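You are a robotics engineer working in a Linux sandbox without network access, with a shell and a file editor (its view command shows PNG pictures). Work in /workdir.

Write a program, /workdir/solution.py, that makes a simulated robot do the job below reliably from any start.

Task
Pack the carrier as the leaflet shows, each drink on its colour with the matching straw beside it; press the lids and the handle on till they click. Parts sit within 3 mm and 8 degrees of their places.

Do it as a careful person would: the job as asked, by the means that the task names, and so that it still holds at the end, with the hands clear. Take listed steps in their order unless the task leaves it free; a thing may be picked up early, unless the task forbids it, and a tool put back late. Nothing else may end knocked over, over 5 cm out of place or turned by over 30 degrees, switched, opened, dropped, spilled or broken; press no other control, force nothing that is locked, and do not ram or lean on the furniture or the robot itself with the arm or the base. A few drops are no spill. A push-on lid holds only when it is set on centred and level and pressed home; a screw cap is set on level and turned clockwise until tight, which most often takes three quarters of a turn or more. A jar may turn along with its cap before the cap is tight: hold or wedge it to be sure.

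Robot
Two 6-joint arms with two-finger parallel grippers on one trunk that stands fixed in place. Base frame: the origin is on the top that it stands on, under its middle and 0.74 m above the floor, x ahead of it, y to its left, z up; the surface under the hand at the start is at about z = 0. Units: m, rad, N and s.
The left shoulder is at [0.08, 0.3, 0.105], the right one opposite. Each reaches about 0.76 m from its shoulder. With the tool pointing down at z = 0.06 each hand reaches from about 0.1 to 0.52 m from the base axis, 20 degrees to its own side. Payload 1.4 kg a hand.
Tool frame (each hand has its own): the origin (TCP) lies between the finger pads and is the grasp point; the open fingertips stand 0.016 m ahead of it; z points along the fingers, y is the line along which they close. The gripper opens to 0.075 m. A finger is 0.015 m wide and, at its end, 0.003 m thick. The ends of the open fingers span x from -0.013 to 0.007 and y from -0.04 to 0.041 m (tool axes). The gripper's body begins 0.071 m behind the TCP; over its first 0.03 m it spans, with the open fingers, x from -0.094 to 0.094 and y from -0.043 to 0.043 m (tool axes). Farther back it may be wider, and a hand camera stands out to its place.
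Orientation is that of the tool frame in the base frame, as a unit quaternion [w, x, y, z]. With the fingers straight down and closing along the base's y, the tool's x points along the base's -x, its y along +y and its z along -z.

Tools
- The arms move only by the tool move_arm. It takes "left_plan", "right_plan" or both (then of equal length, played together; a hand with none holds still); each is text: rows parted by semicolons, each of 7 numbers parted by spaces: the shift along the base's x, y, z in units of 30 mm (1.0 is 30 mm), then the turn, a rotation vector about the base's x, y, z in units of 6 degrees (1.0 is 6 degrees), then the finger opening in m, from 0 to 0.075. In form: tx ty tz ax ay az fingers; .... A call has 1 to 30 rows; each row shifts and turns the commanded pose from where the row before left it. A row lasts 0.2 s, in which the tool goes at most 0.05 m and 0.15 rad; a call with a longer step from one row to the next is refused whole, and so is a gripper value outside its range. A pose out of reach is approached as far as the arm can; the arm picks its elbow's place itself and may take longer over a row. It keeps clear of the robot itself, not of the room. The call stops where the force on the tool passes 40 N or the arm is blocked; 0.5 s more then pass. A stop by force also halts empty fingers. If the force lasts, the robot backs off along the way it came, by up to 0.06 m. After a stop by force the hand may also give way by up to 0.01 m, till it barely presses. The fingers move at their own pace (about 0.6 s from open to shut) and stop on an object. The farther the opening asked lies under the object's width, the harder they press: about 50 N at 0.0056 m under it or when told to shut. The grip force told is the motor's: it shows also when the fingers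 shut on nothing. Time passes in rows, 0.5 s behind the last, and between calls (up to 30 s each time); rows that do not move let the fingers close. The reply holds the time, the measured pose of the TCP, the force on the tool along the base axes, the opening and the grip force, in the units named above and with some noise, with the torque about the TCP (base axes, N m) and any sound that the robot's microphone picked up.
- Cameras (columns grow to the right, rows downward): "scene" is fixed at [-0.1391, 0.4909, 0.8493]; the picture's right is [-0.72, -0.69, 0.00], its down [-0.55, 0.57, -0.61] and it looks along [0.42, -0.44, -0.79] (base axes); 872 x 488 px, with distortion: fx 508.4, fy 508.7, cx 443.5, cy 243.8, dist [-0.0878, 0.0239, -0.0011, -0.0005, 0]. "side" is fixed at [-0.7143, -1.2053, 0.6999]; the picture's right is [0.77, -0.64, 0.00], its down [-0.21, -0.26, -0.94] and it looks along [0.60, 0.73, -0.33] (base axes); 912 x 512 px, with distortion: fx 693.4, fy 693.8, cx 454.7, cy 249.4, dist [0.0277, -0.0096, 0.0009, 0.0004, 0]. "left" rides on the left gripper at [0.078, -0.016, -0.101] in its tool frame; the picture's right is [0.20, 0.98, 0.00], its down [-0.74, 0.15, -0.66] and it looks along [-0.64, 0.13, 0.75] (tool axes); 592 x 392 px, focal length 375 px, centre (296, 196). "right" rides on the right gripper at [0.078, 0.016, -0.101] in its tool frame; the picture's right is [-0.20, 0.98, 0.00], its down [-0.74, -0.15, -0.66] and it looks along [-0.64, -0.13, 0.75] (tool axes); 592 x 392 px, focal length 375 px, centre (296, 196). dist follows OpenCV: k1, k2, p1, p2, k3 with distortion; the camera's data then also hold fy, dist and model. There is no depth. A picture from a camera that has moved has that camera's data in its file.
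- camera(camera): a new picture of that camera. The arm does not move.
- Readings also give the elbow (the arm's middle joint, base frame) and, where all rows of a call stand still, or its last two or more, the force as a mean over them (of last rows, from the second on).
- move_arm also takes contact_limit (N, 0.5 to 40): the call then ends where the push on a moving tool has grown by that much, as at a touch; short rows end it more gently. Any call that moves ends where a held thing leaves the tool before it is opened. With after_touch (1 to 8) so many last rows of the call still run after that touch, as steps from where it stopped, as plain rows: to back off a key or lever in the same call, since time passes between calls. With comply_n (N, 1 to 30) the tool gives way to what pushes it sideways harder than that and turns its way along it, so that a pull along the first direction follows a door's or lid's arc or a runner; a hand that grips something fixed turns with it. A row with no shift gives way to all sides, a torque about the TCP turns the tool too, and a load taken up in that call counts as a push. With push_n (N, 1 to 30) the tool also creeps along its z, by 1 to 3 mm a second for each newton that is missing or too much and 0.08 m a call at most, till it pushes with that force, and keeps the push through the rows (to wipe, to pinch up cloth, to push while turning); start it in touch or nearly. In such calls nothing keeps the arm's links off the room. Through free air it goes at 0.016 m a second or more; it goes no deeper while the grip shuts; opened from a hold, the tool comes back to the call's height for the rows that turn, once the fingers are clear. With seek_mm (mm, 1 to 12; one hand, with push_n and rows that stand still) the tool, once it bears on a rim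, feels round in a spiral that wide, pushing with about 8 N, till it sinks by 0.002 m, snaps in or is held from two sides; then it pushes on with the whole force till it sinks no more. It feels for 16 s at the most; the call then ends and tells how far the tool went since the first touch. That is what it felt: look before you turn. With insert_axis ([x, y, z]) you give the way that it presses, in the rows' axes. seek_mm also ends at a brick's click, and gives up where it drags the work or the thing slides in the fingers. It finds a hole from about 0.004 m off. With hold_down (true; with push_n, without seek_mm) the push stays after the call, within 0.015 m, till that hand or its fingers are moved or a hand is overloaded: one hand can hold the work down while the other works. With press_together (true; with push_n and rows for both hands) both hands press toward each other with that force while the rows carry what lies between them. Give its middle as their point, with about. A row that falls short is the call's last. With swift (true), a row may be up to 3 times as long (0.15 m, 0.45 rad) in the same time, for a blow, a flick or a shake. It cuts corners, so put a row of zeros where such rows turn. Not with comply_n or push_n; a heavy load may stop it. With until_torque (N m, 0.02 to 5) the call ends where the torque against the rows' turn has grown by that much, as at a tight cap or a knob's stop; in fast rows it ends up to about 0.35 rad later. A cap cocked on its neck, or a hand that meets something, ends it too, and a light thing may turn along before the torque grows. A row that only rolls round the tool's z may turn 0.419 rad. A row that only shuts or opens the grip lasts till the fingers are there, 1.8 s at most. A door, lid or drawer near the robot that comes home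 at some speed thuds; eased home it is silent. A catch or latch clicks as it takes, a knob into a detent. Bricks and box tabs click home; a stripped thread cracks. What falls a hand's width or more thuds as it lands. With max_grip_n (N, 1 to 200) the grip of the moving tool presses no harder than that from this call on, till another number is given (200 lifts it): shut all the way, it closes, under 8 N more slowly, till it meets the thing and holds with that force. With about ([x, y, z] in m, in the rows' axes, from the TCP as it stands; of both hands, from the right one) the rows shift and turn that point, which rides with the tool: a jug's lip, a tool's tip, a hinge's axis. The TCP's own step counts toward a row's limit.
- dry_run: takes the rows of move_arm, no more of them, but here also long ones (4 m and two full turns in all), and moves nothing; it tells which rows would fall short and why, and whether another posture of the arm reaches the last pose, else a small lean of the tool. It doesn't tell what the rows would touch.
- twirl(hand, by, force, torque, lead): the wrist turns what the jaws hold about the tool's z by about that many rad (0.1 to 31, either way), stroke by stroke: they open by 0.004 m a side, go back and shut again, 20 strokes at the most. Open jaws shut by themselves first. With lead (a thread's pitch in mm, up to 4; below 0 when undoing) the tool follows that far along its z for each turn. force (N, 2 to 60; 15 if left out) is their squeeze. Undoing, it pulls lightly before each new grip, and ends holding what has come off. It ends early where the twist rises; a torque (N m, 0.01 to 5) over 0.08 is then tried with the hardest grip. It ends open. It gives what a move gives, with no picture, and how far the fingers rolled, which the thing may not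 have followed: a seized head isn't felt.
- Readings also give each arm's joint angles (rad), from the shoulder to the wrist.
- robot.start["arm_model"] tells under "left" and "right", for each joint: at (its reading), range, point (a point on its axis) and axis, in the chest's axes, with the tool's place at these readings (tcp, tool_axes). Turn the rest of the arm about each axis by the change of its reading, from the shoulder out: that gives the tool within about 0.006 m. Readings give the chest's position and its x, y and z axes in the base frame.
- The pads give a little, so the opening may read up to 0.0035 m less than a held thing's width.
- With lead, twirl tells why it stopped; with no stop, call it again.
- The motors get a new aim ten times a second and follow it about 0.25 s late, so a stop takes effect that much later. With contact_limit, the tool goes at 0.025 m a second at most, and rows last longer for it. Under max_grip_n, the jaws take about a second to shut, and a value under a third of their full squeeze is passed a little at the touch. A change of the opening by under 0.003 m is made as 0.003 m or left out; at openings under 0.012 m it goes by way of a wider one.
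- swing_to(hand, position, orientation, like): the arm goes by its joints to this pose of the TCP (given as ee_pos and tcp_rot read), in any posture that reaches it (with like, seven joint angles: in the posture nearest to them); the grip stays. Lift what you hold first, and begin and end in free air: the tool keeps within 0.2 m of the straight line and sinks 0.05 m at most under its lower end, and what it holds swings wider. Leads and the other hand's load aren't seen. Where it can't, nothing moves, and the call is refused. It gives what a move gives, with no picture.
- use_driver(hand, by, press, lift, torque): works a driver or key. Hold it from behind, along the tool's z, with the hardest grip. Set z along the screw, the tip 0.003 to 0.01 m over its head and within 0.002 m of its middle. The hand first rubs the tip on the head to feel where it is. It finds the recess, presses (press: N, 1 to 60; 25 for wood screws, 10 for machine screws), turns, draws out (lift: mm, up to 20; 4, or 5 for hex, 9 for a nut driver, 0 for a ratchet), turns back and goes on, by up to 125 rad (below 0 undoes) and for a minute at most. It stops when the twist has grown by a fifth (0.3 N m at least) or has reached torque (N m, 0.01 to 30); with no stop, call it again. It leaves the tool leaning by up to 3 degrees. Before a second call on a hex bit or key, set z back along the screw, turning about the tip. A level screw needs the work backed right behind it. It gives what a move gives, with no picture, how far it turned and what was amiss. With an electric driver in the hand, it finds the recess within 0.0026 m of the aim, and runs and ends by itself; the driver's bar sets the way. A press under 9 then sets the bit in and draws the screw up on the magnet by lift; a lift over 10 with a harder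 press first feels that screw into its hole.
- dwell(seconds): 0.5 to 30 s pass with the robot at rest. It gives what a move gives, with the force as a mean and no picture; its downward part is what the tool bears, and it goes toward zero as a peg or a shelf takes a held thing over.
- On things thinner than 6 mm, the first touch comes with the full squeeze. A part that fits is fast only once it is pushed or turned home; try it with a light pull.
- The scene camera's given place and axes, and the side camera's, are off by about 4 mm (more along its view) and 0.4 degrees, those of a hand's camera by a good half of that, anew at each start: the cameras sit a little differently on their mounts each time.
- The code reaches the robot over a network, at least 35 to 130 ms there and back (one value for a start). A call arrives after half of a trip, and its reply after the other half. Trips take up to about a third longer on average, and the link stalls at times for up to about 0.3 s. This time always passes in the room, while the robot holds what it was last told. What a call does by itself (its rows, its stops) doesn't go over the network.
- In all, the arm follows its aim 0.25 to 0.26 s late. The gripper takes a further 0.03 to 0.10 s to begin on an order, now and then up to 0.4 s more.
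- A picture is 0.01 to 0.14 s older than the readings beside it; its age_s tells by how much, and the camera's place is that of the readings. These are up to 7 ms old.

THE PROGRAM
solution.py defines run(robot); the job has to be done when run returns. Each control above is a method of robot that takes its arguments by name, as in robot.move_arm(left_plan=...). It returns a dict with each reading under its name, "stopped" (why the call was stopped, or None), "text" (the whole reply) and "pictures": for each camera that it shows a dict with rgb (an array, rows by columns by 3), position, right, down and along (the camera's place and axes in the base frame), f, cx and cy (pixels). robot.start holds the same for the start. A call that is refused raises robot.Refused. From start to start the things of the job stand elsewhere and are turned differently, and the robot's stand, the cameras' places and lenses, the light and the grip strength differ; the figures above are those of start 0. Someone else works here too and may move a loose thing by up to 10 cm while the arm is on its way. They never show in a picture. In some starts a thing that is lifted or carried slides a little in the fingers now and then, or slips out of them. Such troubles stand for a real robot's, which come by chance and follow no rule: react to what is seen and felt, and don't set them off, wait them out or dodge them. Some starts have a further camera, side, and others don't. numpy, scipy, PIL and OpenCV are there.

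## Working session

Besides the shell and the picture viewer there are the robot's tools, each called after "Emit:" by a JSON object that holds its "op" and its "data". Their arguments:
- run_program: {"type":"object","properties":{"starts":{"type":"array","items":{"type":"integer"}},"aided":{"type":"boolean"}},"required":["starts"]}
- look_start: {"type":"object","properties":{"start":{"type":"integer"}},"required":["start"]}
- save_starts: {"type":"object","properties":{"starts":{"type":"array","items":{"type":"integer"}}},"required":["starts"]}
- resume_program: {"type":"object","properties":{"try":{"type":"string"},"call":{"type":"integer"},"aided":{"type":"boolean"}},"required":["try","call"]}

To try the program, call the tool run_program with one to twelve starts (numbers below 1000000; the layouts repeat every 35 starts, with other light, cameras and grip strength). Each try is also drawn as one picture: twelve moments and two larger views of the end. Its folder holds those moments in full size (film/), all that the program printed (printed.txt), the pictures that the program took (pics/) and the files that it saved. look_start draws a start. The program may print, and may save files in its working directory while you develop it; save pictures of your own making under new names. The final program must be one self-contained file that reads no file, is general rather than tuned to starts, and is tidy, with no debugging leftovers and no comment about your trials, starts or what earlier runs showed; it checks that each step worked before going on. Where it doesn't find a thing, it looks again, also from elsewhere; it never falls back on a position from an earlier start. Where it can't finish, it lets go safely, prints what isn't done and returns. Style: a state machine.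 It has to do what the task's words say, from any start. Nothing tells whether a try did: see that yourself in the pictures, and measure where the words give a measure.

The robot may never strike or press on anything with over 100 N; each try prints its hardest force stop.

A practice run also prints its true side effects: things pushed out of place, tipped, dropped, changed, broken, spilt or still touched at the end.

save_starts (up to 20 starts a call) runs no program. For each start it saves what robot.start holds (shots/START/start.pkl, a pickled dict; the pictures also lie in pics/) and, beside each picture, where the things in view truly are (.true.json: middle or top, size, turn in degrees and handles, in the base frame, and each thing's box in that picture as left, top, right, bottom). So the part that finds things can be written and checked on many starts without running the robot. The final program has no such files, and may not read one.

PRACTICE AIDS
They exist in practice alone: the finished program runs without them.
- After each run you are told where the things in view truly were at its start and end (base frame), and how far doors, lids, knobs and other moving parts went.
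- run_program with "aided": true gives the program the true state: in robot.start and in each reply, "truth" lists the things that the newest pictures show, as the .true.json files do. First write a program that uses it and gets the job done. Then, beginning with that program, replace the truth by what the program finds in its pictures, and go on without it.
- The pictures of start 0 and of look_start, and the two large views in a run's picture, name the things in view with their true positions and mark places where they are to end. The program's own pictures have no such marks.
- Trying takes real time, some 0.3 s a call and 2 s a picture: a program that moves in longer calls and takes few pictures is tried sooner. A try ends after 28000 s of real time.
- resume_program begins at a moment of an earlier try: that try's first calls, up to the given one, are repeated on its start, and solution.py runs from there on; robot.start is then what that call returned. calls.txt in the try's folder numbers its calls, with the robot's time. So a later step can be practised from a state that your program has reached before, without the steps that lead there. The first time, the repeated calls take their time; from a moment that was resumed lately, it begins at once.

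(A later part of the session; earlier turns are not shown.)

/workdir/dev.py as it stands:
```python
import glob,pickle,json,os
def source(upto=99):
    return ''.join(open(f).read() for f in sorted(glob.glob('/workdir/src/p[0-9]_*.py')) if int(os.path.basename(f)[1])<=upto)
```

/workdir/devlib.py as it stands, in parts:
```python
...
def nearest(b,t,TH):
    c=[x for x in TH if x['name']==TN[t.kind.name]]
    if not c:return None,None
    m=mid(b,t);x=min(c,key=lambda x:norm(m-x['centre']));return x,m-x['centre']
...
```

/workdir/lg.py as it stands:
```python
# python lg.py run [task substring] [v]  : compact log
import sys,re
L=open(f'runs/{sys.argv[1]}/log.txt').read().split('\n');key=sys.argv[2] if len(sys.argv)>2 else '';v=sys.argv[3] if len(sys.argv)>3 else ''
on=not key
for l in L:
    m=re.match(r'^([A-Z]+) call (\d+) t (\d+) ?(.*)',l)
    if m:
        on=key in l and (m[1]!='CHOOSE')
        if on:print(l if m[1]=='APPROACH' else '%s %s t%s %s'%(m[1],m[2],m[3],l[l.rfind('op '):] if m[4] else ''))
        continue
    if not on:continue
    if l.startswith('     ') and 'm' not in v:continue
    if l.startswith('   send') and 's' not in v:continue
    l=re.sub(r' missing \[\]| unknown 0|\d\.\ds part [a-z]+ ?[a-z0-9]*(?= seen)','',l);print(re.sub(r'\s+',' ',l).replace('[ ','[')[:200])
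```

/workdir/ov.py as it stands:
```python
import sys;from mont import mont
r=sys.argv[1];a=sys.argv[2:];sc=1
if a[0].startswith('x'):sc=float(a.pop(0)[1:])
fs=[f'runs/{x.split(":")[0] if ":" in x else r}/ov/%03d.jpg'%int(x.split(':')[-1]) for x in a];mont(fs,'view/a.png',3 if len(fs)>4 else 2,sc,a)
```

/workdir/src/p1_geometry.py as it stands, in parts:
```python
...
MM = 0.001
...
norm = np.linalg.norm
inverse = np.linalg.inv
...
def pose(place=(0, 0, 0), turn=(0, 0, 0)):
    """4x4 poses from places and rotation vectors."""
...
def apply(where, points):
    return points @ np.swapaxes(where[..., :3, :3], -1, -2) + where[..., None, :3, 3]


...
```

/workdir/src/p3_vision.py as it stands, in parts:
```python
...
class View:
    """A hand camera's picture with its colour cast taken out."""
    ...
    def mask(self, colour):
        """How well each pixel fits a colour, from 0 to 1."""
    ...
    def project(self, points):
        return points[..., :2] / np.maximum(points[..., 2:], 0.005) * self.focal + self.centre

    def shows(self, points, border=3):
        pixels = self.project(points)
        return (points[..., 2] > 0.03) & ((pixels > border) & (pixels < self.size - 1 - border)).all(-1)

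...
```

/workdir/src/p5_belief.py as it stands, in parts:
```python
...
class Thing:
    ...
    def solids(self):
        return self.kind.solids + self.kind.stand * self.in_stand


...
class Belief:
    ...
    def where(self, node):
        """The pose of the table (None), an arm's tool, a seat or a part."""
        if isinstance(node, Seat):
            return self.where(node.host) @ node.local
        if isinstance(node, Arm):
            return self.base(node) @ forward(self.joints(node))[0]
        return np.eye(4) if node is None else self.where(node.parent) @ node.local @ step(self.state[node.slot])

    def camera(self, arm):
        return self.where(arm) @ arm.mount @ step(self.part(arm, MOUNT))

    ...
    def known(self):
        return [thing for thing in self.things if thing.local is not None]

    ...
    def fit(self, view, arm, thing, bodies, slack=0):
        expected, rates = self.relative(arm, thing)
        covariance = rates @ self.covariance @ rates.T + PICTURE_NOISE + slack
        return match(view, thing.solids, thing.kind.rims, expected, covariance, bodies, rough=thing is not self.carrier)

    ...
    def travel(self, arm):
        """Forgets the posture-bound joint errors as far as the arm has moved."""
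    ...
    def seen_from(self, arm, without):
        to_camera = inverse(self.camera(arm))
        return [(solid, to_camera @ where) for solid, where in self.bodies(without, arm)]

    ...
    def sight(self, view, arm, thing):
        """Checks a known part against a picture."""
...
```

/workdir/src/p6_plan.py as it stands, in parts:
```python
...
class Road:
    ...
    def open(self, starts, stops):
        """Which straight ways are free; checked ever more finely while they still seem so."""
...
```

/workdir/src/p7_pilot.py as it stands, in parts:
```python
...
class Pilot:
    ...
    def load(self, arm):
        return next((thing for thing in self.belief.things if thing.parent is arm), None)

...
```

View /workdir/view/a.png

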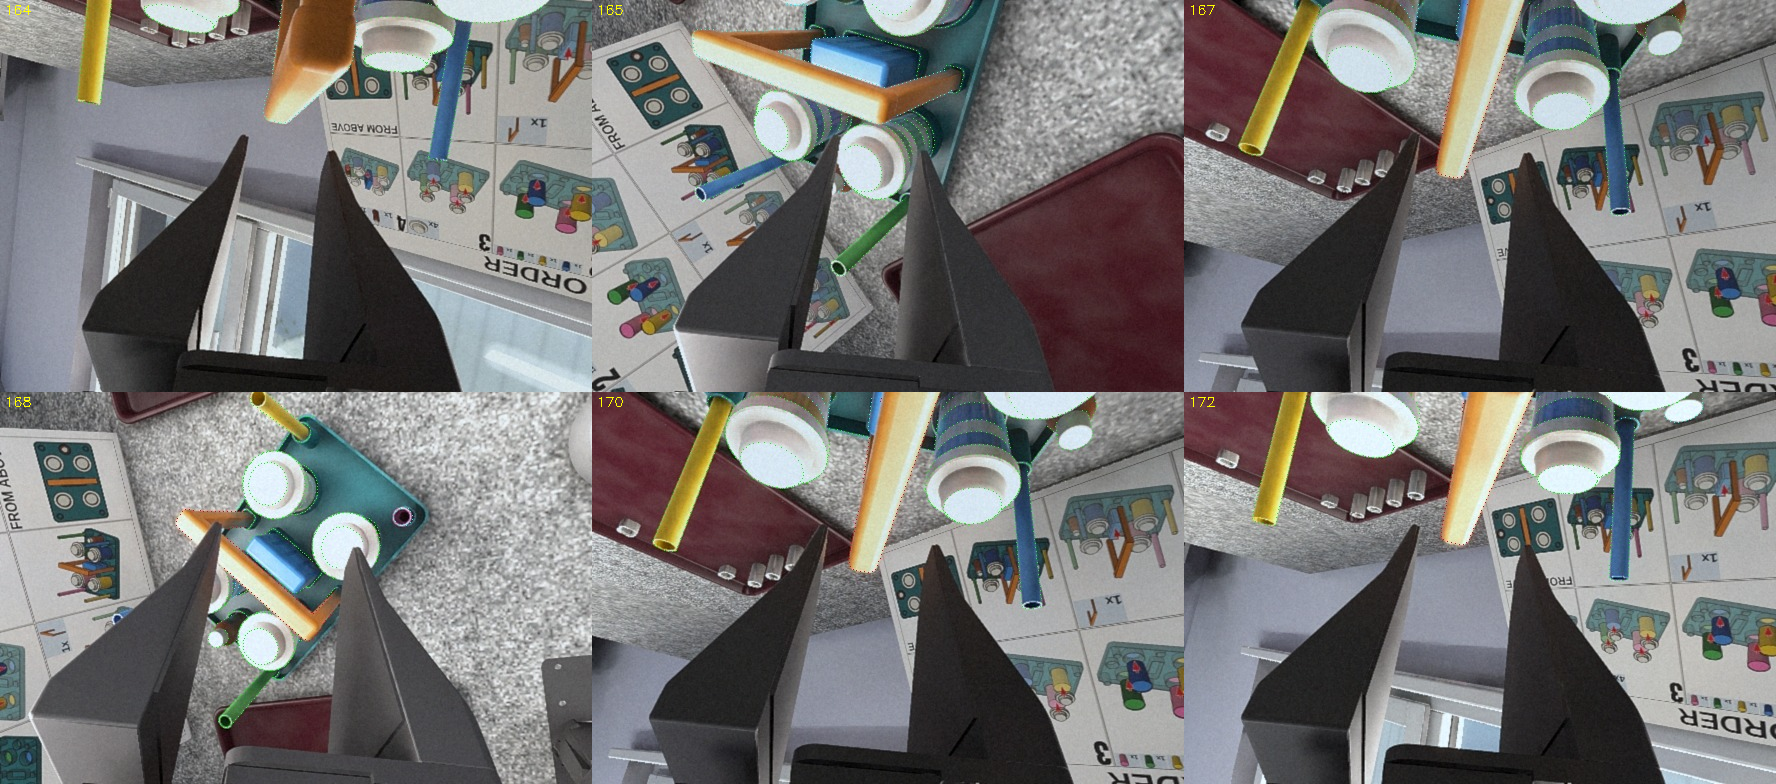

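```bash
cd /workdir && cat rp.py devlib.py | head -80; cat > an40.py <<'E'
from rp import *
for k in (165,167,168,170):
    d=load('runs/014_start29/st/look%03d.pkl'%k);v=View(d['pic']);job=d['job'];b=job.belief
    arm=[a for a in job.arms if a.side==d['side']][0]
    h=[t for t in b.things if t.name=='handle'][0]
    W=inverse(b.camera(arm))@b.where(h)
    pts=apply(W,np.array([(x,y,142.5) for x in(-7,0,7) for y in(-60,-20,20,60)])*MM)
    px=v.project(pts[v.shows(pts)]).astype(int)
    print(k,v.level)
    for x,y in px[::2]:print('  ',d['pic']['rgb'][y,x],v.rgb[y,x].round(),'h %.0f s %.2f b %.2f m %.2f'%(v.hue[y,x],v.saturation[y,x],v.brightness[y,x],v.mask('orange')[y,x]))
E
OMP_NUM_THREADS=1 timeout 100 python an40.py
```

```text
# replay a run's looks with the current vision code.  python rp.py run [v] ; import for helpers
from dev import source
import glob,sys,os
exec(source(9));exec(open('devlib.py').read());exec(open('tail.py').read())
def events(run):
    E=[]
    for f in sorted(glob.glob(f'runs/{run}/st/*.pkl')):
        nm=os.path.basename(f)
        if nm.startswith('look') or nm.split('_')[1][:-4] in('LIFT','RELEASE'):
            d=load(f);d['name']=nm;E.append(d)
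    return sorted(E,key=lambda d:(d['n'],'state' in d))
def replay(run,upto=10**9):
    E=events(run);j0=E[0]['job'];arms=j0.arms;things,tasks=leaflet();b=Belief(arms,things);N={t.name:t for t in things}
    for d in E:
        j=d['job']
        for a,o in zip(arms,j.arms):a.q,a.aim,a.opening=o.q.copy(),o.aim.copy(),o.opening
        part=task=None
        if j.part is not None and j.part.local is not None:
            part=N[j.part.name];task=next(t for t in tasks if t.name==j.task.name)
            if part.kind is LID:
                c=[t for t in b.known() if t.kind is LID];part=min(c,key=lambda t:norm(b.where(t)[:3,3]-j.belief.where(j.part)[:3,3])) if c else None
            task.part=part
        if 'state' in d:
            arm=arms[j.arms.index(j.arm)]
            if part is None or part.local is None:continue
            if d['state']=='LIFT':b.take(part,arm,j.plan.grip);b.leave_stand(part)
            else:b.give(part,task.host,task.local)
            continue
        arm=next(a for a in arms if a.side==d['side']);arm.shoot=lambda:d['pic'];b.heed=[part,b.carrier]
        if b.looks>=upto:return
        v=b.look(arm);yield d,b,arm,v,part,task
def true_pose(x):return pose(x['centre'][:2]+[x['foot_top_z'][0]],[0,0,x['yaw']*DEG])
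if __name__=='__main__':
    run=sys.argv[1];V=len(sys.argv)>2
    if V:trace_absorb()
    os.makedirs(f'runs/rp/ov',exist_ok=True);U=[];M={};errs={}
    for d,b,arm,v,part,task in replay(run):
        cv2.imwrite('runs/rp/ov/%03d.jpg'%b.looks,overlay(b,arm,v),[1,92]);U.append(sum(t.local is None for t in b.things))
        for t in b.known():
            if t.missing:M.setdefault(t.name,[]).append(b.looks)
        o=''
        if part is not None and part.local is not None and isinstance(part.parent,Arm) and norm((inverse(b.where(task.host)@task.local)@b.where(part))[:2,3])<.02:
            x,y=nearest(b,part,d['truth']),nearest(b,task.host,d['truth'])
            if x[0] and y[0]:e=(x[1]-y[1])*1000;errs.setdefault(part.kind.name,[]).append(np.r_[e,np.degrees(np.arccos(b.where(part)[2,2]))-x[0]['tilt'],b.looks]);o=e
        if V:print('look',b.looks,arm.side,part and part.name,o,[t.name for t in b.known() if t.missing])
    print(run,'unknown',U[:U.index(0)+1] if 0 in U else U[:35],[t.name for t in b.things if t.local is None],'missing',M)
    for k,e in errs.items():e=np.array(e);print('  ',k,len(e),'mean',e.mean(0)[:4],'rms',np.sqrt((e**2).mean(0))[:4],'worst',e[norm(e[:,:2],axis=1).argmax()])
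# dev helpers; exec'd after source()
import pickle,json,time
np.set_printoptions(precision=1,suppress=True,linewidth=200)
def all_things():
    T=[Thing('carrier',CARRIER)]
    T+=[Thing(c+' drink',drink(c)) for c in COLOURS]+[Thing('lid %d'%k,LID) for k in range(4)]
    T+=[Thing('bottle',BOTTLE),Thing('ice pack',PACK)]+[Thing(c+' straw',straw(c)) for c in COLOURS]+[Thing('handle',HANDLE)]
    return T
TN={'carrier':'cup carrier','drink':'jelly drink','lid':'drink lid','bottle':'syrup bottle','ice pack':'tall ice pack','straw':'wide straw','handle':'carrier handle'}
def mid(b,t):
    c=np.vstack([s.corners for s in t.kind.solids]);return apply(b.where(t),((c.min(0)+c.max(0))/2)[None])[0]
def nearest(b,t,TH):
    c=[x for x in TH if x['name']==TN[t.kind.name]]
    if not c:return None,None
    m=mid(b,t);x=min(c,key=lambda x:norm(m-x['centre']));return x,m-x['centre']
def overlay(b,arm,view,scale=1):
    im=np.clip(view.rgb[...,::-1],0,255).astype(np.uint8).copy()
    im=cv2.resize(im,None,fx=scale,fy=scale,interpolation=cv2.INTER_CUBIC)
    for t in b.known():
        w=inverse(b.camera(arm))@b.where(t)
        e=outline(view,t.solids,t.kind.rims,w,b.seen_from(arm,[t]))
        col=(0,0,255) if t.missing else (0,255,0) if t.seen_at==b.looks else (255,255,0)
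        for p in view.project(e.points): 
            x,y=np.rint((p+.5)*scale-.5).astype(int);im[y,x]=col
            if scale>1: im[y:y+2,x:x+2]=col
    return im
def trace_absorb(out=print):
    _a=Belief.absorb
    def absorb(s,arm,node,found):
        exp,rates=s.relative(arm,node);soft=np.eye(6);I=soft@found.information
        d=twist_of(inverse(exp)@found.where);pull=soft@found.pull+I@d;C=rates@s.covariance@rates.T
        Ci=np.linalg.pinv(I,rcond=1e-9);nis=pull@Ci@np.linalg.solve(np.eye(6)+I@C,pull)
        _a(s,arm,node,found)
165 170.0
   [224 137  58] [210. 139.  62.] h 32 s 0.69 b 1.23 m 1.00
   [227 150  68] [212. 152.  72.] h 34 s 0.66 b 1.24 m 1.00
   [235 231 207] [220. 234. 220.] h 118 s 0.06 b 1.37 m 0.00
   [231 228 205] [216. 231. 217.] h 125 s 0.06 b 1.36 m 0.00
   [241 234 215] [225. 237. 228.] h 130 s 0.05 b 1.38 m 0.00
   [234 225 205] [219. 228. 217.] h 109 s 0.05 b 1.33 m 0.00
167 161.66
   [197 120  59] [183. 122.  63.] h 29 s 0.63 b 1.13 m 1.00
   [212 127  49] [197. 129.  52.] h 31 s 0.72 b 1.22 m 1.00
   [222 208 161] [206. 211. 172.] h 66 s 0.19 b 1.31 m 0.00
   [223 218 201] [207. 221. 214.] h 147 s 0.06 b 1.37 m 0.00
   [227 224 206] [211. 227. 220.] h 148 s 0.06 b 1.39 m 0.00
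168 170.0
   [244 173  93] [228. 175.  99.] h 36 s 0.56 b 1.32 m 1.00
   [247 183 105] [231. 185. 111.] h 37 s 0.52 b 1.35 m 1.00
   [244 241 217] [228. 244. 230.] h 124 s 0.07 b 1.44 m 0.00
   [244 235 199] [228. 238. 211.] h 82 s 0.11 b 1.40 m 0.00
   [246 235 208] [230. 238. 221.] h 82 s 0.07 b 1.34 m 0.00
   [215 204 167] [201. 206. 177.] h 74 s 0.13 b 1.17 m 0.00
170 167.57333
   [214 133  61] [199. 135.  65.] h 31 s 0.65 b 1.18 m 1.00
   [223 136  58] [207. 138.  62.] h 32 s 0.70 b 1.23 m 1.00
   [233 219 172] [217. 222. 184.] h 67 s 0.17 b 1.32 m 0.00
   [237 232 205] [220. 235. 219.] h 109 s 0.07 b 1.39 m 0.00
   [227 219 191] [211. 222. 204.] h 98 s 0.08 b 1.35 m 0.00
```

```bash
cd /workdir && cat ed.py && cat > an41.py <<'E'
# support of present / displaced parts over stored looks: an41.py out.pkl stride phase
from rp import *
out=[];fs=sorted(glob.glob('runs/01[24]_*/st/look*.pkl'))[int(sys.argv[3])::int(sys.argv[2])]
R=np.random.default_rng(1)
for f in fs:
    d=load(f);job=d['job'];b=job.belief
    if b.looks<12:continue
    arm=[a for a in job.arms if a.side==d['side']][0];v=View(d['pic']);b.looks+=1;b.travel(arm)
    b.sight(v,arm,b.carrier)
    for t in b.known():
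        if t is b.carrier or t.sightings<2:continue
        anchor=apply(inverse(b.camera(arm))@b.where(t),t.kind.solids[0].skin)
        if not v.shows(anchor,-30).any() or anchor[:,2].min()>.65:continue
        bodies=b.seen_from(arm,[t]);fo=b.fit(v,arm,t,bodies)
        if fo is None:continue
        x,e=nearest(b,t,d['truth']);e=norm(e) if x else -1
        par='table' if t.parent is None else 'hand' if isinstance(t.parent,Arm) else 'seat'
        neg=[]
        if par!='hand' and fo.count>40:
            L=t.local.copy();a=R.uniform(0,7);t.local=pose(R.uniform(.025,.07)*np.array([np.cos(a),np.sin(a),0]))@L
            g=b.fit(v,arm,t,bodies+[(s,inverse(b.camera(arm))@b.where(t.parent)@L) for s in t.solids]*0);t.local=L
            if g and g.count>40:neg=[g.support]
        out.append((f,t.name,t.kind.name,par,fo.count,fo.support,e,neg))
pickle.dump(out,open(sys.argv[1],'wb'))
E
cat > an42.py <<'E'
import pickle,sys,numpy as np
np.set_printoptions(precision=2,suppress=True,linewidth=200)
O=sum([pickle.load(open(f,'rb')) for f in sys.argv[1:]],[])
for k in sorted({o[2] for o in O}):
  for par in('table','hand','seat'):
    s=np.array([o[5] for o in O if o[2]==k and o[3]==par and o[4]>40 and o[6]<.03]);n=np.array(sum([o[7] for o in O if o[2]==k and o[3]==par],[]))
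    if len(s):print('%-9s %-5s n=%4d'%(k,par,len(s)),np.percentile(s,[0,1,5,25,50]),'<.55: %d <.68: %d'%((s<.55).sum(),(s<.68).sum()),'| neg',len(n),np.percentile(n,[50,90,99,100]) if len(n) else '')
for o in sorted([o for o in O if o[4]>40 and o[6]<.03],key=lambda o:o[5])[:25]:print(o[0][5:].replace('/st/look',' ')[:-4],o[1],o[3],o[4],'%.2f'%o[5],end='; ')
E
export OMP_NUM_THREADS=1; (timeout 500 python an41.py /tmp/a0.pkl 4 0 & timeout 500 python an41.py /tmp/a1.pkl 4 2; wait); python an42.py /tmp/a0.pkl /tmp/a1.pkl
```

```text
def sub(f,*pairs):
    import glob
    p=glob.glob(f'/workdir/src/{f}*')[0] if f[0]=='p' and f[1].isdigit() else '/workdir/'+f;s=open(p).read()
    for a,b in zip(pairs[::2],pairs[1::2]):
        assert s.count(a)==1,(s.count(a),a[:80]);s=s.replace(a,b)
    open(p,'w').write(s)
def cut(f,start,end,new):
    import glob
    p=glob.glob(f'/workdir/src/{f}*')[0] if f[0]=='p' and f[1].isdigit() else '/workdir/'+f;s=open(p).read()
    assert s.count(start)==1,(s.count(start),start);i=s.index(start);j=len(s) if end is None else s.index(end,i+1);open(p,'w').write(s[:i]+new+s[j:])
bottle    table n=  64 [0.68 0.73 0.84 0.93 0.96] <.55: 0 <.68: 1 | neg 47 [0.29 0.56 0.64 0.64]
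bottle    hand  n=  13 [0.68 0.69 0.74 0.81 0.85] <.55: 0 <.68: 1 | neg 0 
bottle    seat  n=  37 [0.8  0.81 0.85 0.88 0.92] <.55: 0 <.68: 0 | neg 23 [0.47 0.63 0.71 0.73]
drink     table n=  75 [0.79 0.82 0.92 0.97 0.98] <.55: 0 <.68: 0 | neg 66 [0.25 0.42 0.57 0.58]
drink     hand  n=  96 [0.53 0.57 0.89 0.94 0.97] <.55: 1 <.68: 2 | neg 0 
drink     seat  n= 548 [0.36 0.62 0.86 0.94 0.97] <.55: 3 <.68: 7 | neg 403 [0.32 0.46 0.68 0.98]
handle    table n= 116 [0.58 0.68 0.78 0.93 0.99] <.55: 0 <.68: 2 | neg 93 [0.11 0.48 0.7  0.96]
handle    hand  n=  37 [0.75 0.76 0.8  0.87 0.9 ] <.55: 0 <.68: 0 | neg 0 
handle    seat  n=  34 [0.33 0.35 0.41 0.61 0.75] <.55: 5 <.68: 12 | neg 34 [0.11 0.23 0.39 0.44]
ice pack  table n=  81 [0.86 0.89 0.98 1.   1.  ] <.55: 0 <.68: 0 | neg 57 [0.01 0.22 0.52 0.53]
ice pack  hand  n=  16 [0.7  0.72 0.81 0.96 0.98] <.55: 0 <.68: 0 | neg 0 
ice pack  seat  n=   9 [0.78 0.78 0.79 0.95 0.97] <.55: 0 <.68: 0 | neg 3 [0.11 0.18 0.2  0.2 ]
lid       table n= 236 [0.78 0.82 0.84 0.92 0.95] <.55: 0 <.68: 0 | neg 189 [0.07 0.16 0.77 0.77]
lid       hand  n=  89 [0.68 0.74 0.77 0.83 0.89] <.55: 0 <.68: 1 | neg 0 
lid       seat  n= 698 [0.54 0.74 0.82 0.9  0.94] <.55: 1 <.68: 4 | neg 518 [0.21 0.37 0.5  0.62]
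straw     table n= 457 [0.74 0.8  0.85 0.96 1.  ] <.55: 0 <.68: 0 | neg 303 [0.08 0.36 0.89 1.  ]
straw     hand  n= 209 [0.46 0.5  0.74 0.95 1.  ] <.55: 3 <.68: 7 | neg 0 
straw     seat  n= 158 [0.72 0.77 0.87 0.98 0.99] <.55: 0 <.68: 0 | neg 108 [0.04 0.29 0.84 0.86]
014_start29 172 handle seat 69 0.33; 012_start7 131 pink drink seat 47 0.36; 012_start7 089 yellow drink seat 96 0.36; 014_start29 194 handle seat 77 0.38; 014_start29 170 handle seat 82 0.43; 014_start29 200 handle seat 77 0.43; 014_start1 138 blue straw hand 54 0.46; 014_start1 110 green straw hand 51 0.47; 012_start10 132 blue straw hand 47 0.49; 014_start29 186 handle seat 111 0.50; 012_start10 030 yellow drink hand 167 0.53; 012_start7 153 pink drink seat 45 0.53; 014_start7 133 lid 2 seat 70 0.54; 012_start7 087 green drink seat 47 0.57; 012_start10 014 pink drink hand 170 0.58; 014_start1 054 handle table 57 0.58; 014_start29 180 handle seat 94 0.59; 014_start29 196 handle seat 119 0.59; 014_start29 190 handle seat 72 0.60; 012_start10 130 blue straw hand 77 0.60; 014_start29 176 handle seat 107 0.60; 012_start7 087 lid 1 seat 45 0.60; 012_start7 115 yellow drink seat 62 0.61; 012_start7 103 pink drink seat 57 0.61; 014_start29 168 handle seat 105 0.63; 
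```

```bash
cd /workdir && python - <<'E'
import cv2,numpy as np
L=[('014_start1',138),('014_start1',110),('012_start10',132),('012_start10',30),('012_start7',89),('012_start7',131)]
im=[cv2.imread('runs/%s/ov/%03d.jpg'%x) for x in L]
cv2.imwrite('view/a.png',np.vstack([np.hstack(im[:3]),np.hstack(im[3:])]))
E
python lg.py 014_start1 "green straw" s | cut -c1-230 | head -90
```

```text
APPROACH call 354 t 557 green straw right lean 30 grip (0, 0, 135)  op 51.7
 look 100 right seen 1 true [470. -195. 78.] tilt 0 yaw -90.0 err-vs-host [1.1 -0.3 0.3]
 look 101 right seen 1 true [470. -195. 78.] tilt 0 yaw -90.0 err-vs-host [1.1 -0.3 0.3]
GRASP 361 t574 op 31.7
 look 102 right seen 1 true [470. -195. 78.] tilt 0 yaw -90.0 err-vs-host [1.1 -0.3 0.3]
 settle 2 steps [0.8 -2.9 -0.5] [-0.3 0.2 -0. ] -> [0.1 0.5 0.3] [0.6 0.3 0.4] 0.8
LIFT 365 t578 op 11.0
 send 12 tcp [482.8 -192.3 194.6] lag [-0. 14.3 -15.1 10.5 -5.5 -10.2] F [-6.2 -2.5 -5.3] op 11.0
 look 103 right seen 1 true [471. -195. 133.] tilt 0 yaw -90.0 err-vs-host [2.7 -0.4 0.5] | off [133.8 2.5 50.3] tilt 1.1 doubt [2.6 0.9 0.7]
CARRY 367 t581 op 11.0
ALIGN 368 t584 op 10.8
 look 104 right seen 1 true [465. -61. 133.] tilt 1 yaw -66.0 err-vs-host [2.5 0.3 0.3] | off [-1.9 1.9 50.1] tilt 0.2 doubt [2.4 0.8 0.6]
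 look 105 right seen 1 true [464. -61. 124.] tilt 0 yaw -66.0 err-vs-host [1.9 -0.1 0. ] | off [-1.8 1.2 40.8] tilt 0.8 doubt [2.2 0.7 0.6]
 look 106 left seen 1 true [464. -61. 124.] tilt 0 yaw -66.0 err-vs-host [0.5 -0.8 0.4] | off [-0.9 -1.1 41.2] tilt 0.1 doubt [0.8 0.5 0.5]
 settle 3 steps [1.8 -0.4 -0.9] [0.3 -0.8 0.2] -> [0.5 0.2 -0.9] [0.5 -0.2 -0.4] 0.8
INSERT 377 t603 op 10.8
 send 8 tcp [478.4 -57.3 165.7] lag [-1.8 20.4 9.5 -7.4 9.8 -8.2] F [-0.2 0.3 2.1] op 10.8
 send 17 tcp [476.8 -60.5 143.4] lag [-4.5 -29.7 31.5 -32. 10.8 8.2] F [6.2 3.2 2.3] op 10.8
 look 107 right seen 1 true [464. -62. 82.] tilt 0 yaw -65.0 err-vs-host [6.3 2.4 -1.7] | off [-6.9 15.2 -2. ] tilt 8.6 doubt [4.4 1.2 1.6]
WITHDRAW 380 t609 op 10.8
 send 13 tcp [478.3 -57.3 194.4] lag [0.8 14.5 -9.8 13. 10.2 -7.3] F [-7.2 -3.8 -5.6] op 10.8
ALIGN 381 t613 op 10.8
 look 108 right seen 1 true [467. -59. 133.] tilt 0 yaw -65.0 err-vs-host [4.9 1.5 -2. ] | off [-8.4 15.5 48.4] tilt 7.5 doubt [3.4 0.9 1.2]
 look 109 right seen 1 true [462. -62. 126.] tilt 6 yaw -65.0 err-vs-host [4.5 1.7 -2.1] | off [-2.6 2.2 40.7] tilt 1.0 doubt [2.8 0.8 1. ]
 look 110 left seen 1 true [462. -62. 126.] tilt 6 yaw -65.0 err-vs-host [0.1 -1.1 -2.3] | off [3.9 -10. 40.8] tilt 5.6 doubt [0.9 1.7 4.1]
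 settle 12 steps [10.5 5. -0.5] [3.3 -5.6 -0.1] -> [0.7 -0. 0.8] [2.6 -4.2 0.1] 3.4
WITHDRAW 399 t639 op 10.8
 send 6 tcp [490. -51.3 192.4] lag [1.6 5.2 12.6 -0.3 8.2 3.6] F [-5.9 -4.3 -3.3] op 10.8
ALIGN 400 t640 op 10.8
 look 111 right seen 1 true [474. -55. 131.] tilt 4 yaw -65.0 err-vs-host [0.1 -0.6 1. ] | off [-5.2 5.1 48.9] tilt 3.0 doubt [0.8 0.7 0.8]
 look 112 right seen 1 true [469. -59. 126.] tilt 1 yaw -65.0 err-vs-host [0. -1.3 -0. ] | off [-2.8 4.9 42.8] tilt 1.3 doubt [0.9 0.7 0.7]
 look 113 left seen 1 true [469. -59. 126.] tilt 1 yaw -65.0 err-vs-host [-0. -1.4 0.1] | off [-2.6 4.7 42.9] tilt 1.1 doubt [0.7 0.6 0.5]
 settle 12 steps [-3.7 -3.1 -2.6] [-0.2 0.1 0.1] -> [-4. -0.7 -1.4] [0.4 0.5 -0.3] 5.1
WITHDRAW 420 t672 op 10.8
 send 3 tcp [481.4 -56.8 193.5] lag [-0.3 3.9 14.5 -3.6 -3.2 -8.9] F [-7. -3.3 -5.3] op 10.8
ALIGN 421 t673 op 10.8
 look 114 right seen 1 true [471. -59. 132.] tilt 1 yaw -65.0 err-vs-host [-0.2 -0.2 0.6] | off [-3.1 7.2 49.4] tilt 1.4 doubt [0.7 0.5 0.5]
 look 115 right seen 1 true [466. -61. 123.] tilt 1 yaw -65.0 err-vs-host [0.4 -0.9 -0. ] | off [-0.7 2.3 39.8] tilt 1.2 doubt [0.7 0.5 0.5]
 look 116 left seen 1 true [466. -62. 122.] tilt 1 yaw -65.0 err-vs-host [0.4 0.1 0.9] | off [-0.5 2.2 39.8] tilt 1.1 doubt [0.5 0.5 0.4]
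 settle 2 steps [-2.4 0.9 0.5] [0.4 0.3 -0.3] -> [-0.3 0.3 -1.6] [-0.2 0.1 0.7] 0.9
INSERT 429 t688 op 10.8
 send 9 tcp [480.1 -56.7 179. ] lag [-6.4 33.5 11.9 -10.3 12.4 5. ] F [-5.6 -2.9 1.5] op 10.8
 look 117 right seen 1 true [467. -58. 118.] tilt 1 yaw -67.0 err-vs-host [1.5 -0.1 0.2] | off [-5.2 3.6 35. ] tilt 0.8 doubt [0.5 0.4 0.4]
WITHDRAW 431 t691 op 10.8
 send 7 tcp [481.6 -55.9 192.5] lag [1.9 12.8 -3.9 3.1 10.9 5.1] F [-7.1 -4.2 -4.9] op 10.8
SETBACK the part doesn't go in
RECOVER 432 t693 op 10.8
SURVEY 434 t696 op 10.8
CARRY 434 t696 op 10.8
ALIGN 435 t697 op 10.8
 look 118 right seen 1 true [464. -61. 131.] tilt 1 yaw -66.0 err-vs-host [1.4 -0.3 -0.1] | off [-1.2 -0.1 47.7] tilt 0.1 doubt [0.6 0.5 0.4]
 look 119 right seen 1 true [464. -61. 122.] tilt 1 yaw -66.0 err-vs-host [0.8 -0.5 -0.3] | off [-1.4 -0. 38.5] tilt 0.6 doubt [0.6 0.4 0.4]
 settle 1 steps [0.8 -0.9 1.8] [0.1 -0.3 -0. ] -> [0.3 -0. 0.1] [0.1 0.3 -0.2] 0.5
INSERT 439 t700 op 10.8
 send 8 tcp [479.6 -57.6 166.8] lag [-0.4 20.6 5.9 -1.7 11. -3.5] F [-1. -2.2 0.1] op 10.8
 send 15 tcp [478.4 -59.9 143.2] lag [-4.2 -23.7 24.1 -19.6 11.1 11.4] F [6.4 3.2 3.4] op 10.8
 look 120 right seen 1 true [465. -61. 82.] tilt 1 yaw -66.0 err-vs-host [1.6 -0.4 0.2] | off [-1.1 1.7 -1. ] tilt 0.5 doubt [0.6 0.4 0.4]
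RELEASE 442 t706 op 10.8
 send 1 tcp [477.9 -59. 142.9] lag [-5.8 -25.2 25.9 -21.1 12.9 13.4] F [-0.7 0.1 0.2] op 22.9
 send 11 tcp [452.4 -74.3 192.4] lag [-5.6 -27.8 -11.9 10.8 8. -10.2] F [0. 0.2 -2.5] op 22.9
CHECK 444 t711 op 22.9
 look 121 right seen 1 true [464. -62. 82.] tilt 0 yaw -66.0 err-vs-host [0.7 -0.6 1.1] | off [-0. -0.4 -0.1] tilt 0.4 doubt [0.6 0.6 0.3]
SURVEY 445 t711 op 22.9
```

View /workdir/view/a.png

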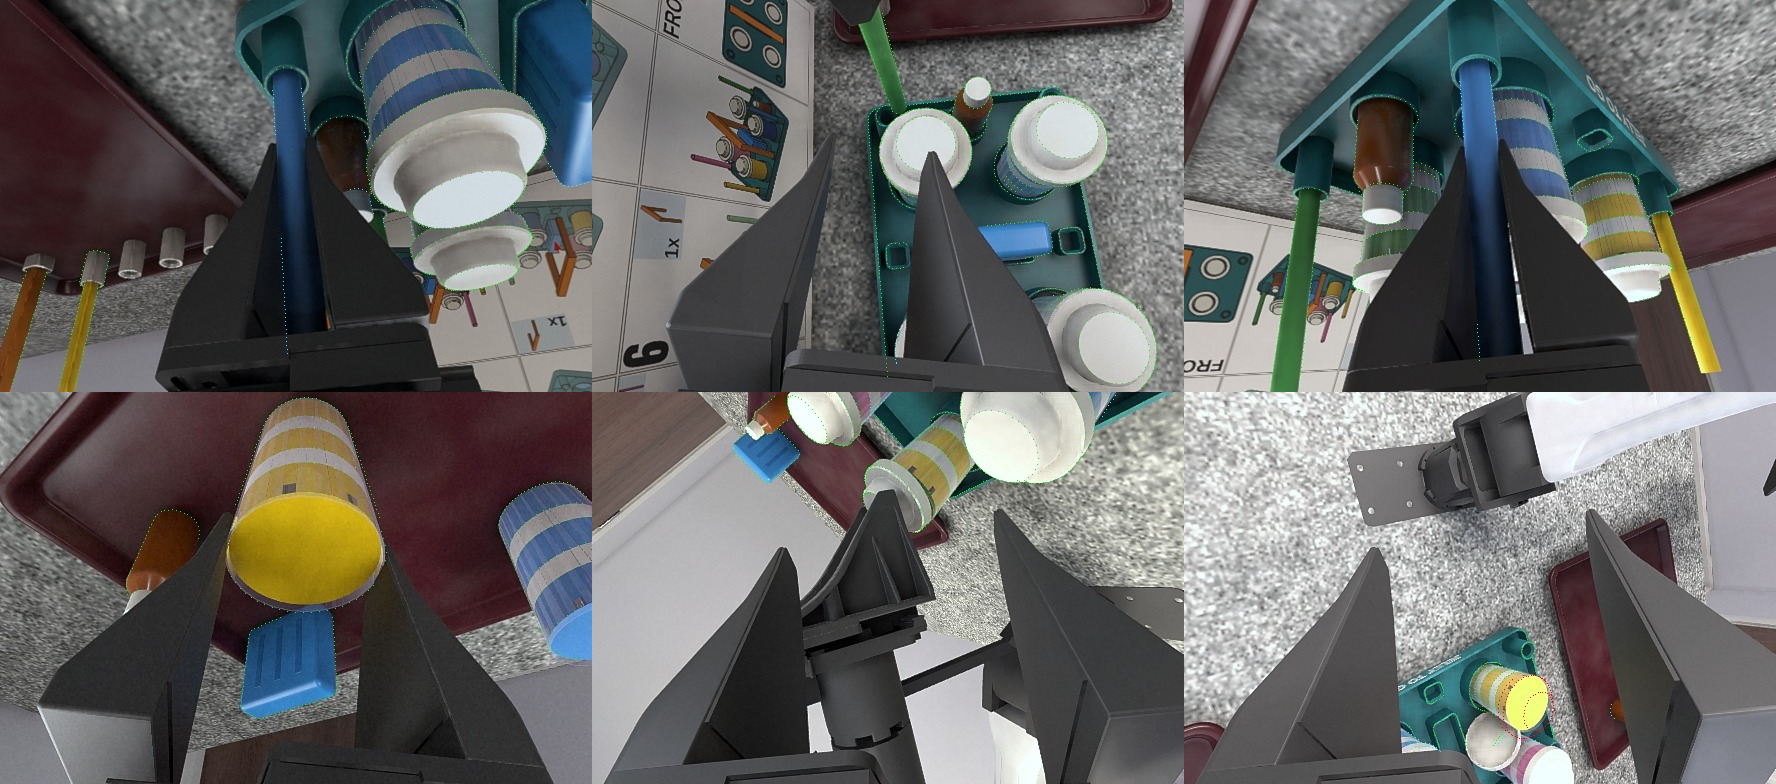

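```bash
cd /workdir && python ov.py 014_start1 x1.5 105 107 108 120 && grep -n -B12 "look 107" runs/014_start1/log.txt | cut -c1-200 | head -30; python lg.py 014_start29 "lid of the green" s | cut -c1-230 | head -120
```

```text
902-     ice pack n 54 sup 0.78 nis 3 [-0.2 -0.8 -0.5] [0.  0.  0.2]
903-     green straw n 64 sup 1.00 nis 4 [-2.6  0.5  0.4] [ 0.1  0.7 -0. ]
904-     handle n 54 sup 0.96 nis 4 [0.2 1.  0.2] [ 0.1 -0.  -0.1]
905-  look 106 left 0.7s part green straw seen 1 true [464. -61. 124.] tilt 0 yaw -66.0 err-vs-host [ 0.5 -0.8  0.4] | off [-0.9 -1.1 41.2] tilt 0.1 doubt [0.8 0.5 0.5] missing [] unknown 0
906-  settle 3 steps [ 1.8 -0.4 -0.9] [ 0.3 -0.8  0.2] -> [ 0.5  0.2 -0.9] [ 0.5 -0.2 -0.4] 0.8
907-INSERT call 377 t 603 green straw right lean 30 grip (0, 0, 135)  op 10.8
908-   send 8 tcp [478.4 -57.3 165.7] lag [-1.8 20.4  9.5 -7.4  9.8 -8.2] F [-0.2  0.3  2.1] op 10.8
909-   send 17 tcp [476.8 -60.5 143.4] lag [ -4.5 -29.7  31.5 -32.   10.8   8.2] F [6.2 3.2 2.3] op 10.8
910-     pink drink n 31 sup 1.00 nis 2 [0.2 0.3 0. ] [ 0. -0. -0.]
911-     lid 1 n 54 sup 0.91 nis 0 [ 0.  -0.1  0.2] [-0. -0. -0.]
912-     lid 2 n 137 sup 0.94 nis 0 [ 0.1  0.1 -0.1] [-0.  0. -0.]
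913-     green straw n 76 sup 0.99 nis 4 [18.5 -2.9 -0.4] [-1.4 -9.8  0.1]
914:  look 107 right 0.3s part green straw seen 1 true [464. -62.  82.] tilt 0 yaw -65.0 err-vs-host [ 6.3  2.4 -1.7] | off [-6.9 15.2 -2. ] tilt 8.6 doubt [4.4 1.2 1.6] missing [] unknown 0
APPROACH call 160 t 253 lid of the green drink left lean 22 grip (0, 0, 28)  op 64.0
 look 52 left seen 1 true [265. -207. 14.] tilt 0 yaw -90.0 err-vs-host [-0. -0.2 -0.9]
 look 53 left seen 1 true [321. -223. 14.] tilt 0 yaw -89.0 err-vs-host [0.3 0. -0.8]
SETBACK the part isn't where it was
RECOVER 167 t272 op 59.0
SURVEY 170 t277 op 69.0
 look 54 left seen 1 true [321. -223. 14.] tilt 0 yaw -89.0 err-vs-host [0.5 -0.2 -1.1]
SURVEY 172 t281 op 69.0
APPROACH call 172 t 281 lid of the green drink right lean 30 grip (0, 0, 28)  op 51.5
 look 55 right seen 1 true [321. -223. 14.] tilt 0 yaw -89.0 err-vs-host [0.3 0.1 -0.8]
 look 56 right seen 1 true [321. -223. 14.] tilt 0 yaw -89.0 err-vs-host [0.2 0.1 -0.8]
GRASP 181 t302 op 58.6
 look 57 right seen 1 true [321. -223. 14.] tilt 0 yaw -89.0 err-vs-host [0.2 0.1 -0.7]
 settle 0 steps [-0.9 0.3 -0.1] [-0.1 -0.3 0.2] -> [-0.9 0.3 -0.1] [-0.1 -0.3 0.2] 0.7
LIFT 183 t304 op 39.7
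 send 7 tcp [329.5 -223.5 55.5] lag [-2. -13.4 -18.7 13.8 -7.5 2.1] F [0. -0.1 -4. ] op 39.7
 look 58 right seen 1 true [321. -223. 39.] tilt 0 yaw -89.0 err-vs-host [0.9 -0.3 -1.1] | off [237.3 249.6 -58.6] tilt 0.1 doubt [0.9 0.5 1.2]
CARRY 185 t306 op 39.7
ALIGN 187 t313 op 39.7
 look 59 right seen 1 true [350. 118. 118.] tilt 0 yaw -79.0 err-vs-host [0.4 0.6 -1.6] | off [-0.4 2.1 19.8] tilt 0.5 doubt [0.7 0.3 0.5]
 look 60 right seen 1 true [350. 118. 108.] tilt 0 yaw -80.0 err-vs-host [0.1 0.2 -1.2] | off [0.1 2.1 10.2] tilt 0.5 doubt [0.6 0.3 0.5]
 settle 2 steps [-1.2 1.9 0.8] [0.3 -0.7 0.2] -> [-0.2 0.1 -0.4] [-0.9 -0.6 1.6] 0.8
INSERT 192 t318 op 39.7
 send 7 tcp [358.6 122. 119.7] lag [4.9 30.3 -7.6 -7.2 -9.8 7.3] F [-1.9 -6.1 1.1] op 39.7
 look 61 right seen 1 true [351. 122. 104.] tilt 2 yaw -81.0 err-vs-host [0.4 0.5 -1.5] | off [-3.7 -0.5 5.9] tilt 1.5 doubt [0.6 0.3 0.4]
WITHDRAW 194 t320 op 39.7
 send 6 tcp [359.7 122.8 133.8] lag [-3.5 23.3 -19.4 16.2 -9.7 9.3] F [-5.3 -9.6 -4.3] op 39.7
ALIGN 195 t322 op 39.7
 look 62 right seen 1 true [352. 123. 117.] tilt 2 yaw -81.0 err-vs-host [-1.1 0.4 -1.1] | off [-3.6 -1.5 19.4] tilt 2.0 doubt [0.7 0.4 0.5]
 look 63 right seen 1 true [350. 118. 108.] tilt 1 yaw -80.0 err-vs-host [-0.2 0.5 -1.4] | off [0.4 1.8 10.1] tilt 0.9 doubt [0.6 0.3 0.4]
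 look 64 left seen 1 true [350. 118. 108.] tilt 1 yaw -80.0 err-vs-host [-0.3 0.4 -1.2] | off [0.5 1.8 10.3] tilt 0.9 doubt [0.4 0.3 0.3]
 settle 10 steps [-0.7 1.8 0.7] [-0.2 -0.2 0.3] -> [-0.1 0.5 2. ] [0.1 -0.2 -0.1] 1.1
INSERT 211 t344 op 39.7
 send 6 tcp [357.7 119.8 118.7] lag [0.9 36. -3.4 -0. -12.7 -5.9] F [-3.2 -5.4 0.3] op 39.7
 look 65 right seen 1 true [351. 120. 103.] tilt 0 yaw -79.0 err-vs-host [-0.8 -0.4 -1.1] | off [-0.6 1.2 5.4] tilt 0.3 doubt [0.4 0.3 0.3]
WITHDRAW 213 t345 op 39.7
 send 6 tcp [359.1 120.6 133.6] lag [-4.1 20.6 -16.1 14. -13. -5.1] F [-4.9 -8.7 -4.9] op 39.7
ALIGN 214 t348 op 39.7
 look 66 right seen 1 true [352. 121. 117.] tilt 0 yaw -79.0 err-vs-host [-2.3 -0.5 -1.1] | off [-0.4 0.2 19.4] tilt 0.9 doubt [0.6 0.4 0.4]
 look 67 right seen 1 true [352. 121. 107.] tilt 0 yaw -79.0 err-vs-host [-2.5 -0.9 -0.9] | off [-0. 0.4 9.5] tilt 0.7 doubt [0.5 0.3 0.4]
 look 68 left seen 1 true [351. 121. 108.] tilt 0 yaw -79.0 err-vs-host [-0.9 -0.8 -1.9] | off [-0.5 0.6 9.6] tilt 0.8 doubt [0.5 0.3 0.3]
 settle 0 steps [-0.1 0.3 1.4] [0.1 0. -0.1] -> [-0.1 0.3 1.4] [0.1 0. -0.1] 0.7
INSERT 220 t360 op 39.7
 send 6 tcp [358. 121.2 117.7] lag [-0.3 34.8 12.3 -11.9 -10.9 6.4] F [0.2 0.6 6.8] op 39.7
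 look 69 right seen 1 true [351. 121. 103.] tilt 1 yaw -79.0 err-vs-host [-1.1 -0.5 -2.1] | off [-0.5 0.3 4.4] tilt 0.3 doubt [0.4 0.3 0.3]
WITHDRAW 222 t361 op 39.7
 send 7 tcp [359.7 121. 135.1] lag [-3.7 19.6 -8.1 5.2 -11.1 6.3] F [-5.9 -7.4 -4.6] op 39.7
ALIGN 223 t364 op 39.7
 look 70 right seen 1 true [352. 121. 119.] tilt 1 yaw -79.0 err-vs-host [-1.6 0.2 -1.6] | off [-1.4 0.2 20.9] tilt 0.1 doubt [0.6 0.4 0.4]
 look 71 right seen 1 true [351. 120. 108.] tilt 1 yaw -79.0 err-vs-host [-1. -0. -1.] | off [-0.6 0.8 10.5] tilt 0.4 doubt [0.5 0.3 0.4]
 look 72 left seen 1 true [351. 120. 108.] tilt 1 yaw -79.0 err-vs-host [-0.8 0. -1. ] | off [-0.8 0.9 10.4] tilt 0.3 doubt [0.4 0.3 0.3]
 settle 3 steps [-0.5 -0.7 0.6] [0.3 -0.4 -0. ] -> [0.3 0. 0.7] [0.6 -0.1 -0.6] 0.6
INSERT 232 t381 op 39.7
 send 7 tcp [360.5 119. 118.5] lag [2.2 38.1 8.6 -6.5 -14.1 -7.3] F [-3.9 -6.7 1.7] op 39.7
 look 73 right seen 1 true [352. 119. 103.] tilt 1 yaw -79.0 err-vs-host [1. 1.1 -1.3] | off [-1.6 2.9 5.2] tilt 0.4 doubt [0.4 0.3 0.3]
WITHDRAW 234 t383 op 39.7
 send 7 tcp [359.4 120. 136. ] lag [-6.1 22.3 -12.5 7.2 -14.3 -5.4] F [-5.8 -7.9 -4.8] op 39.7
SETBACK the part doesn't go in
RECOVER 235 t386 op 39.7
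SURVEY 237 t389 op 39.7
CARRY 237 t389 op 39.7
ALIGN 238 t392 op 39.7
 look 74 right seen 1 true [350. 117. 115.] tilt 1 yaw -34.0 err-vs-host [-0.3 -0.2 -1.4] | off [2.8 2.9 17. ] tilt 0.1 doubt [0.6 0.4 0.4]
 look 75 right seen 1 true [351. 121. 112.] tilt 0 yaw -34.0 err-vs-host [0.4 -1.3 -1.6] | off [-0.4 1.6 13.8] tilt 0.8 doubt [0.5 0.3 0.4]
 settle 3 steps [-1.5 0.9 -2.8] [-0. -0.1 -0. ] -> [0.1 -0. -1.3] [-0. 0.4 -2. ] 0.6
INSERT 244 t397 op 39.7
 send 7 tcp [357.1 122.1 114.2] lag [0.6 27.7 5.7 -8.9 7.8 -8.6] F [-1.6 -1.7 1.4] op 39.7
 look 76 right seen 1 true [351. 121. 99.] tilt 1 yaw -32.0 err-vs-host [-0.4 0.6 -1.8] | off [-0.4 0.4 0.6] tilt 0.4 doubt [0.5 0.3 0.4]
PRESS 246 t399 op 39.7
 send 3 tcp [356.9 122.5 112.6] lag [1. 73. 36.9 52.3 -3.4 -6.4] F [-0.2 0. 11.3] op 39.7
 send 3 tcp [356.8 122.4 111.6] lag [1. 91.9 60.1 75.8 -6.2 -6.2] F [0.5 -1. 15.3] op 39.7
 TEXT None ['heard: snap']
 send 3 tcp [355.7 121.6 109.5] lag [0.4 118.1 66.6 108.8 -8.5 -4.1] F [0.5 0.9 19.3] op 39.7
 send 3 tcp [354.8 119.2 106.3] lag [1.3 139.2 79.6 131.5 -12.3 -4. ] F [-1. -2. 19.7] op 39.7
 send 7 tcp [357.5 122. 113.5] lag [1.8 -0.4 7.5 7.1 -3.5 -5. ] F [0.4 -0.2 0.1] op 39.7
RELEASE 251 t407 op 39.7
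 send 1 tcp [357.4 122. 113.8] lag [1.7 0.4 7. 7.2 -3.5 -4.9] F [2.7 3.6 2.1] op 51.5
 send 11 tcp [346.8 96.1 167.5] lag [-6.9 -27.5 -20. 16.8 12.4 -10.2] F [-1.3 0.5 -3.3] op 51.5
CHECK 253 t410 op 51.5
 look 77 right seen 1 true [350. 120. 97.] tilt 0 yaw -32.0 err-vs-host [0. -0.2 -0.6] | off [0.5 0.5 -0.2] tilt 0.2 doubt [0.5 0.4 0.3]
SURVEY 254 t410 op 51.5
```

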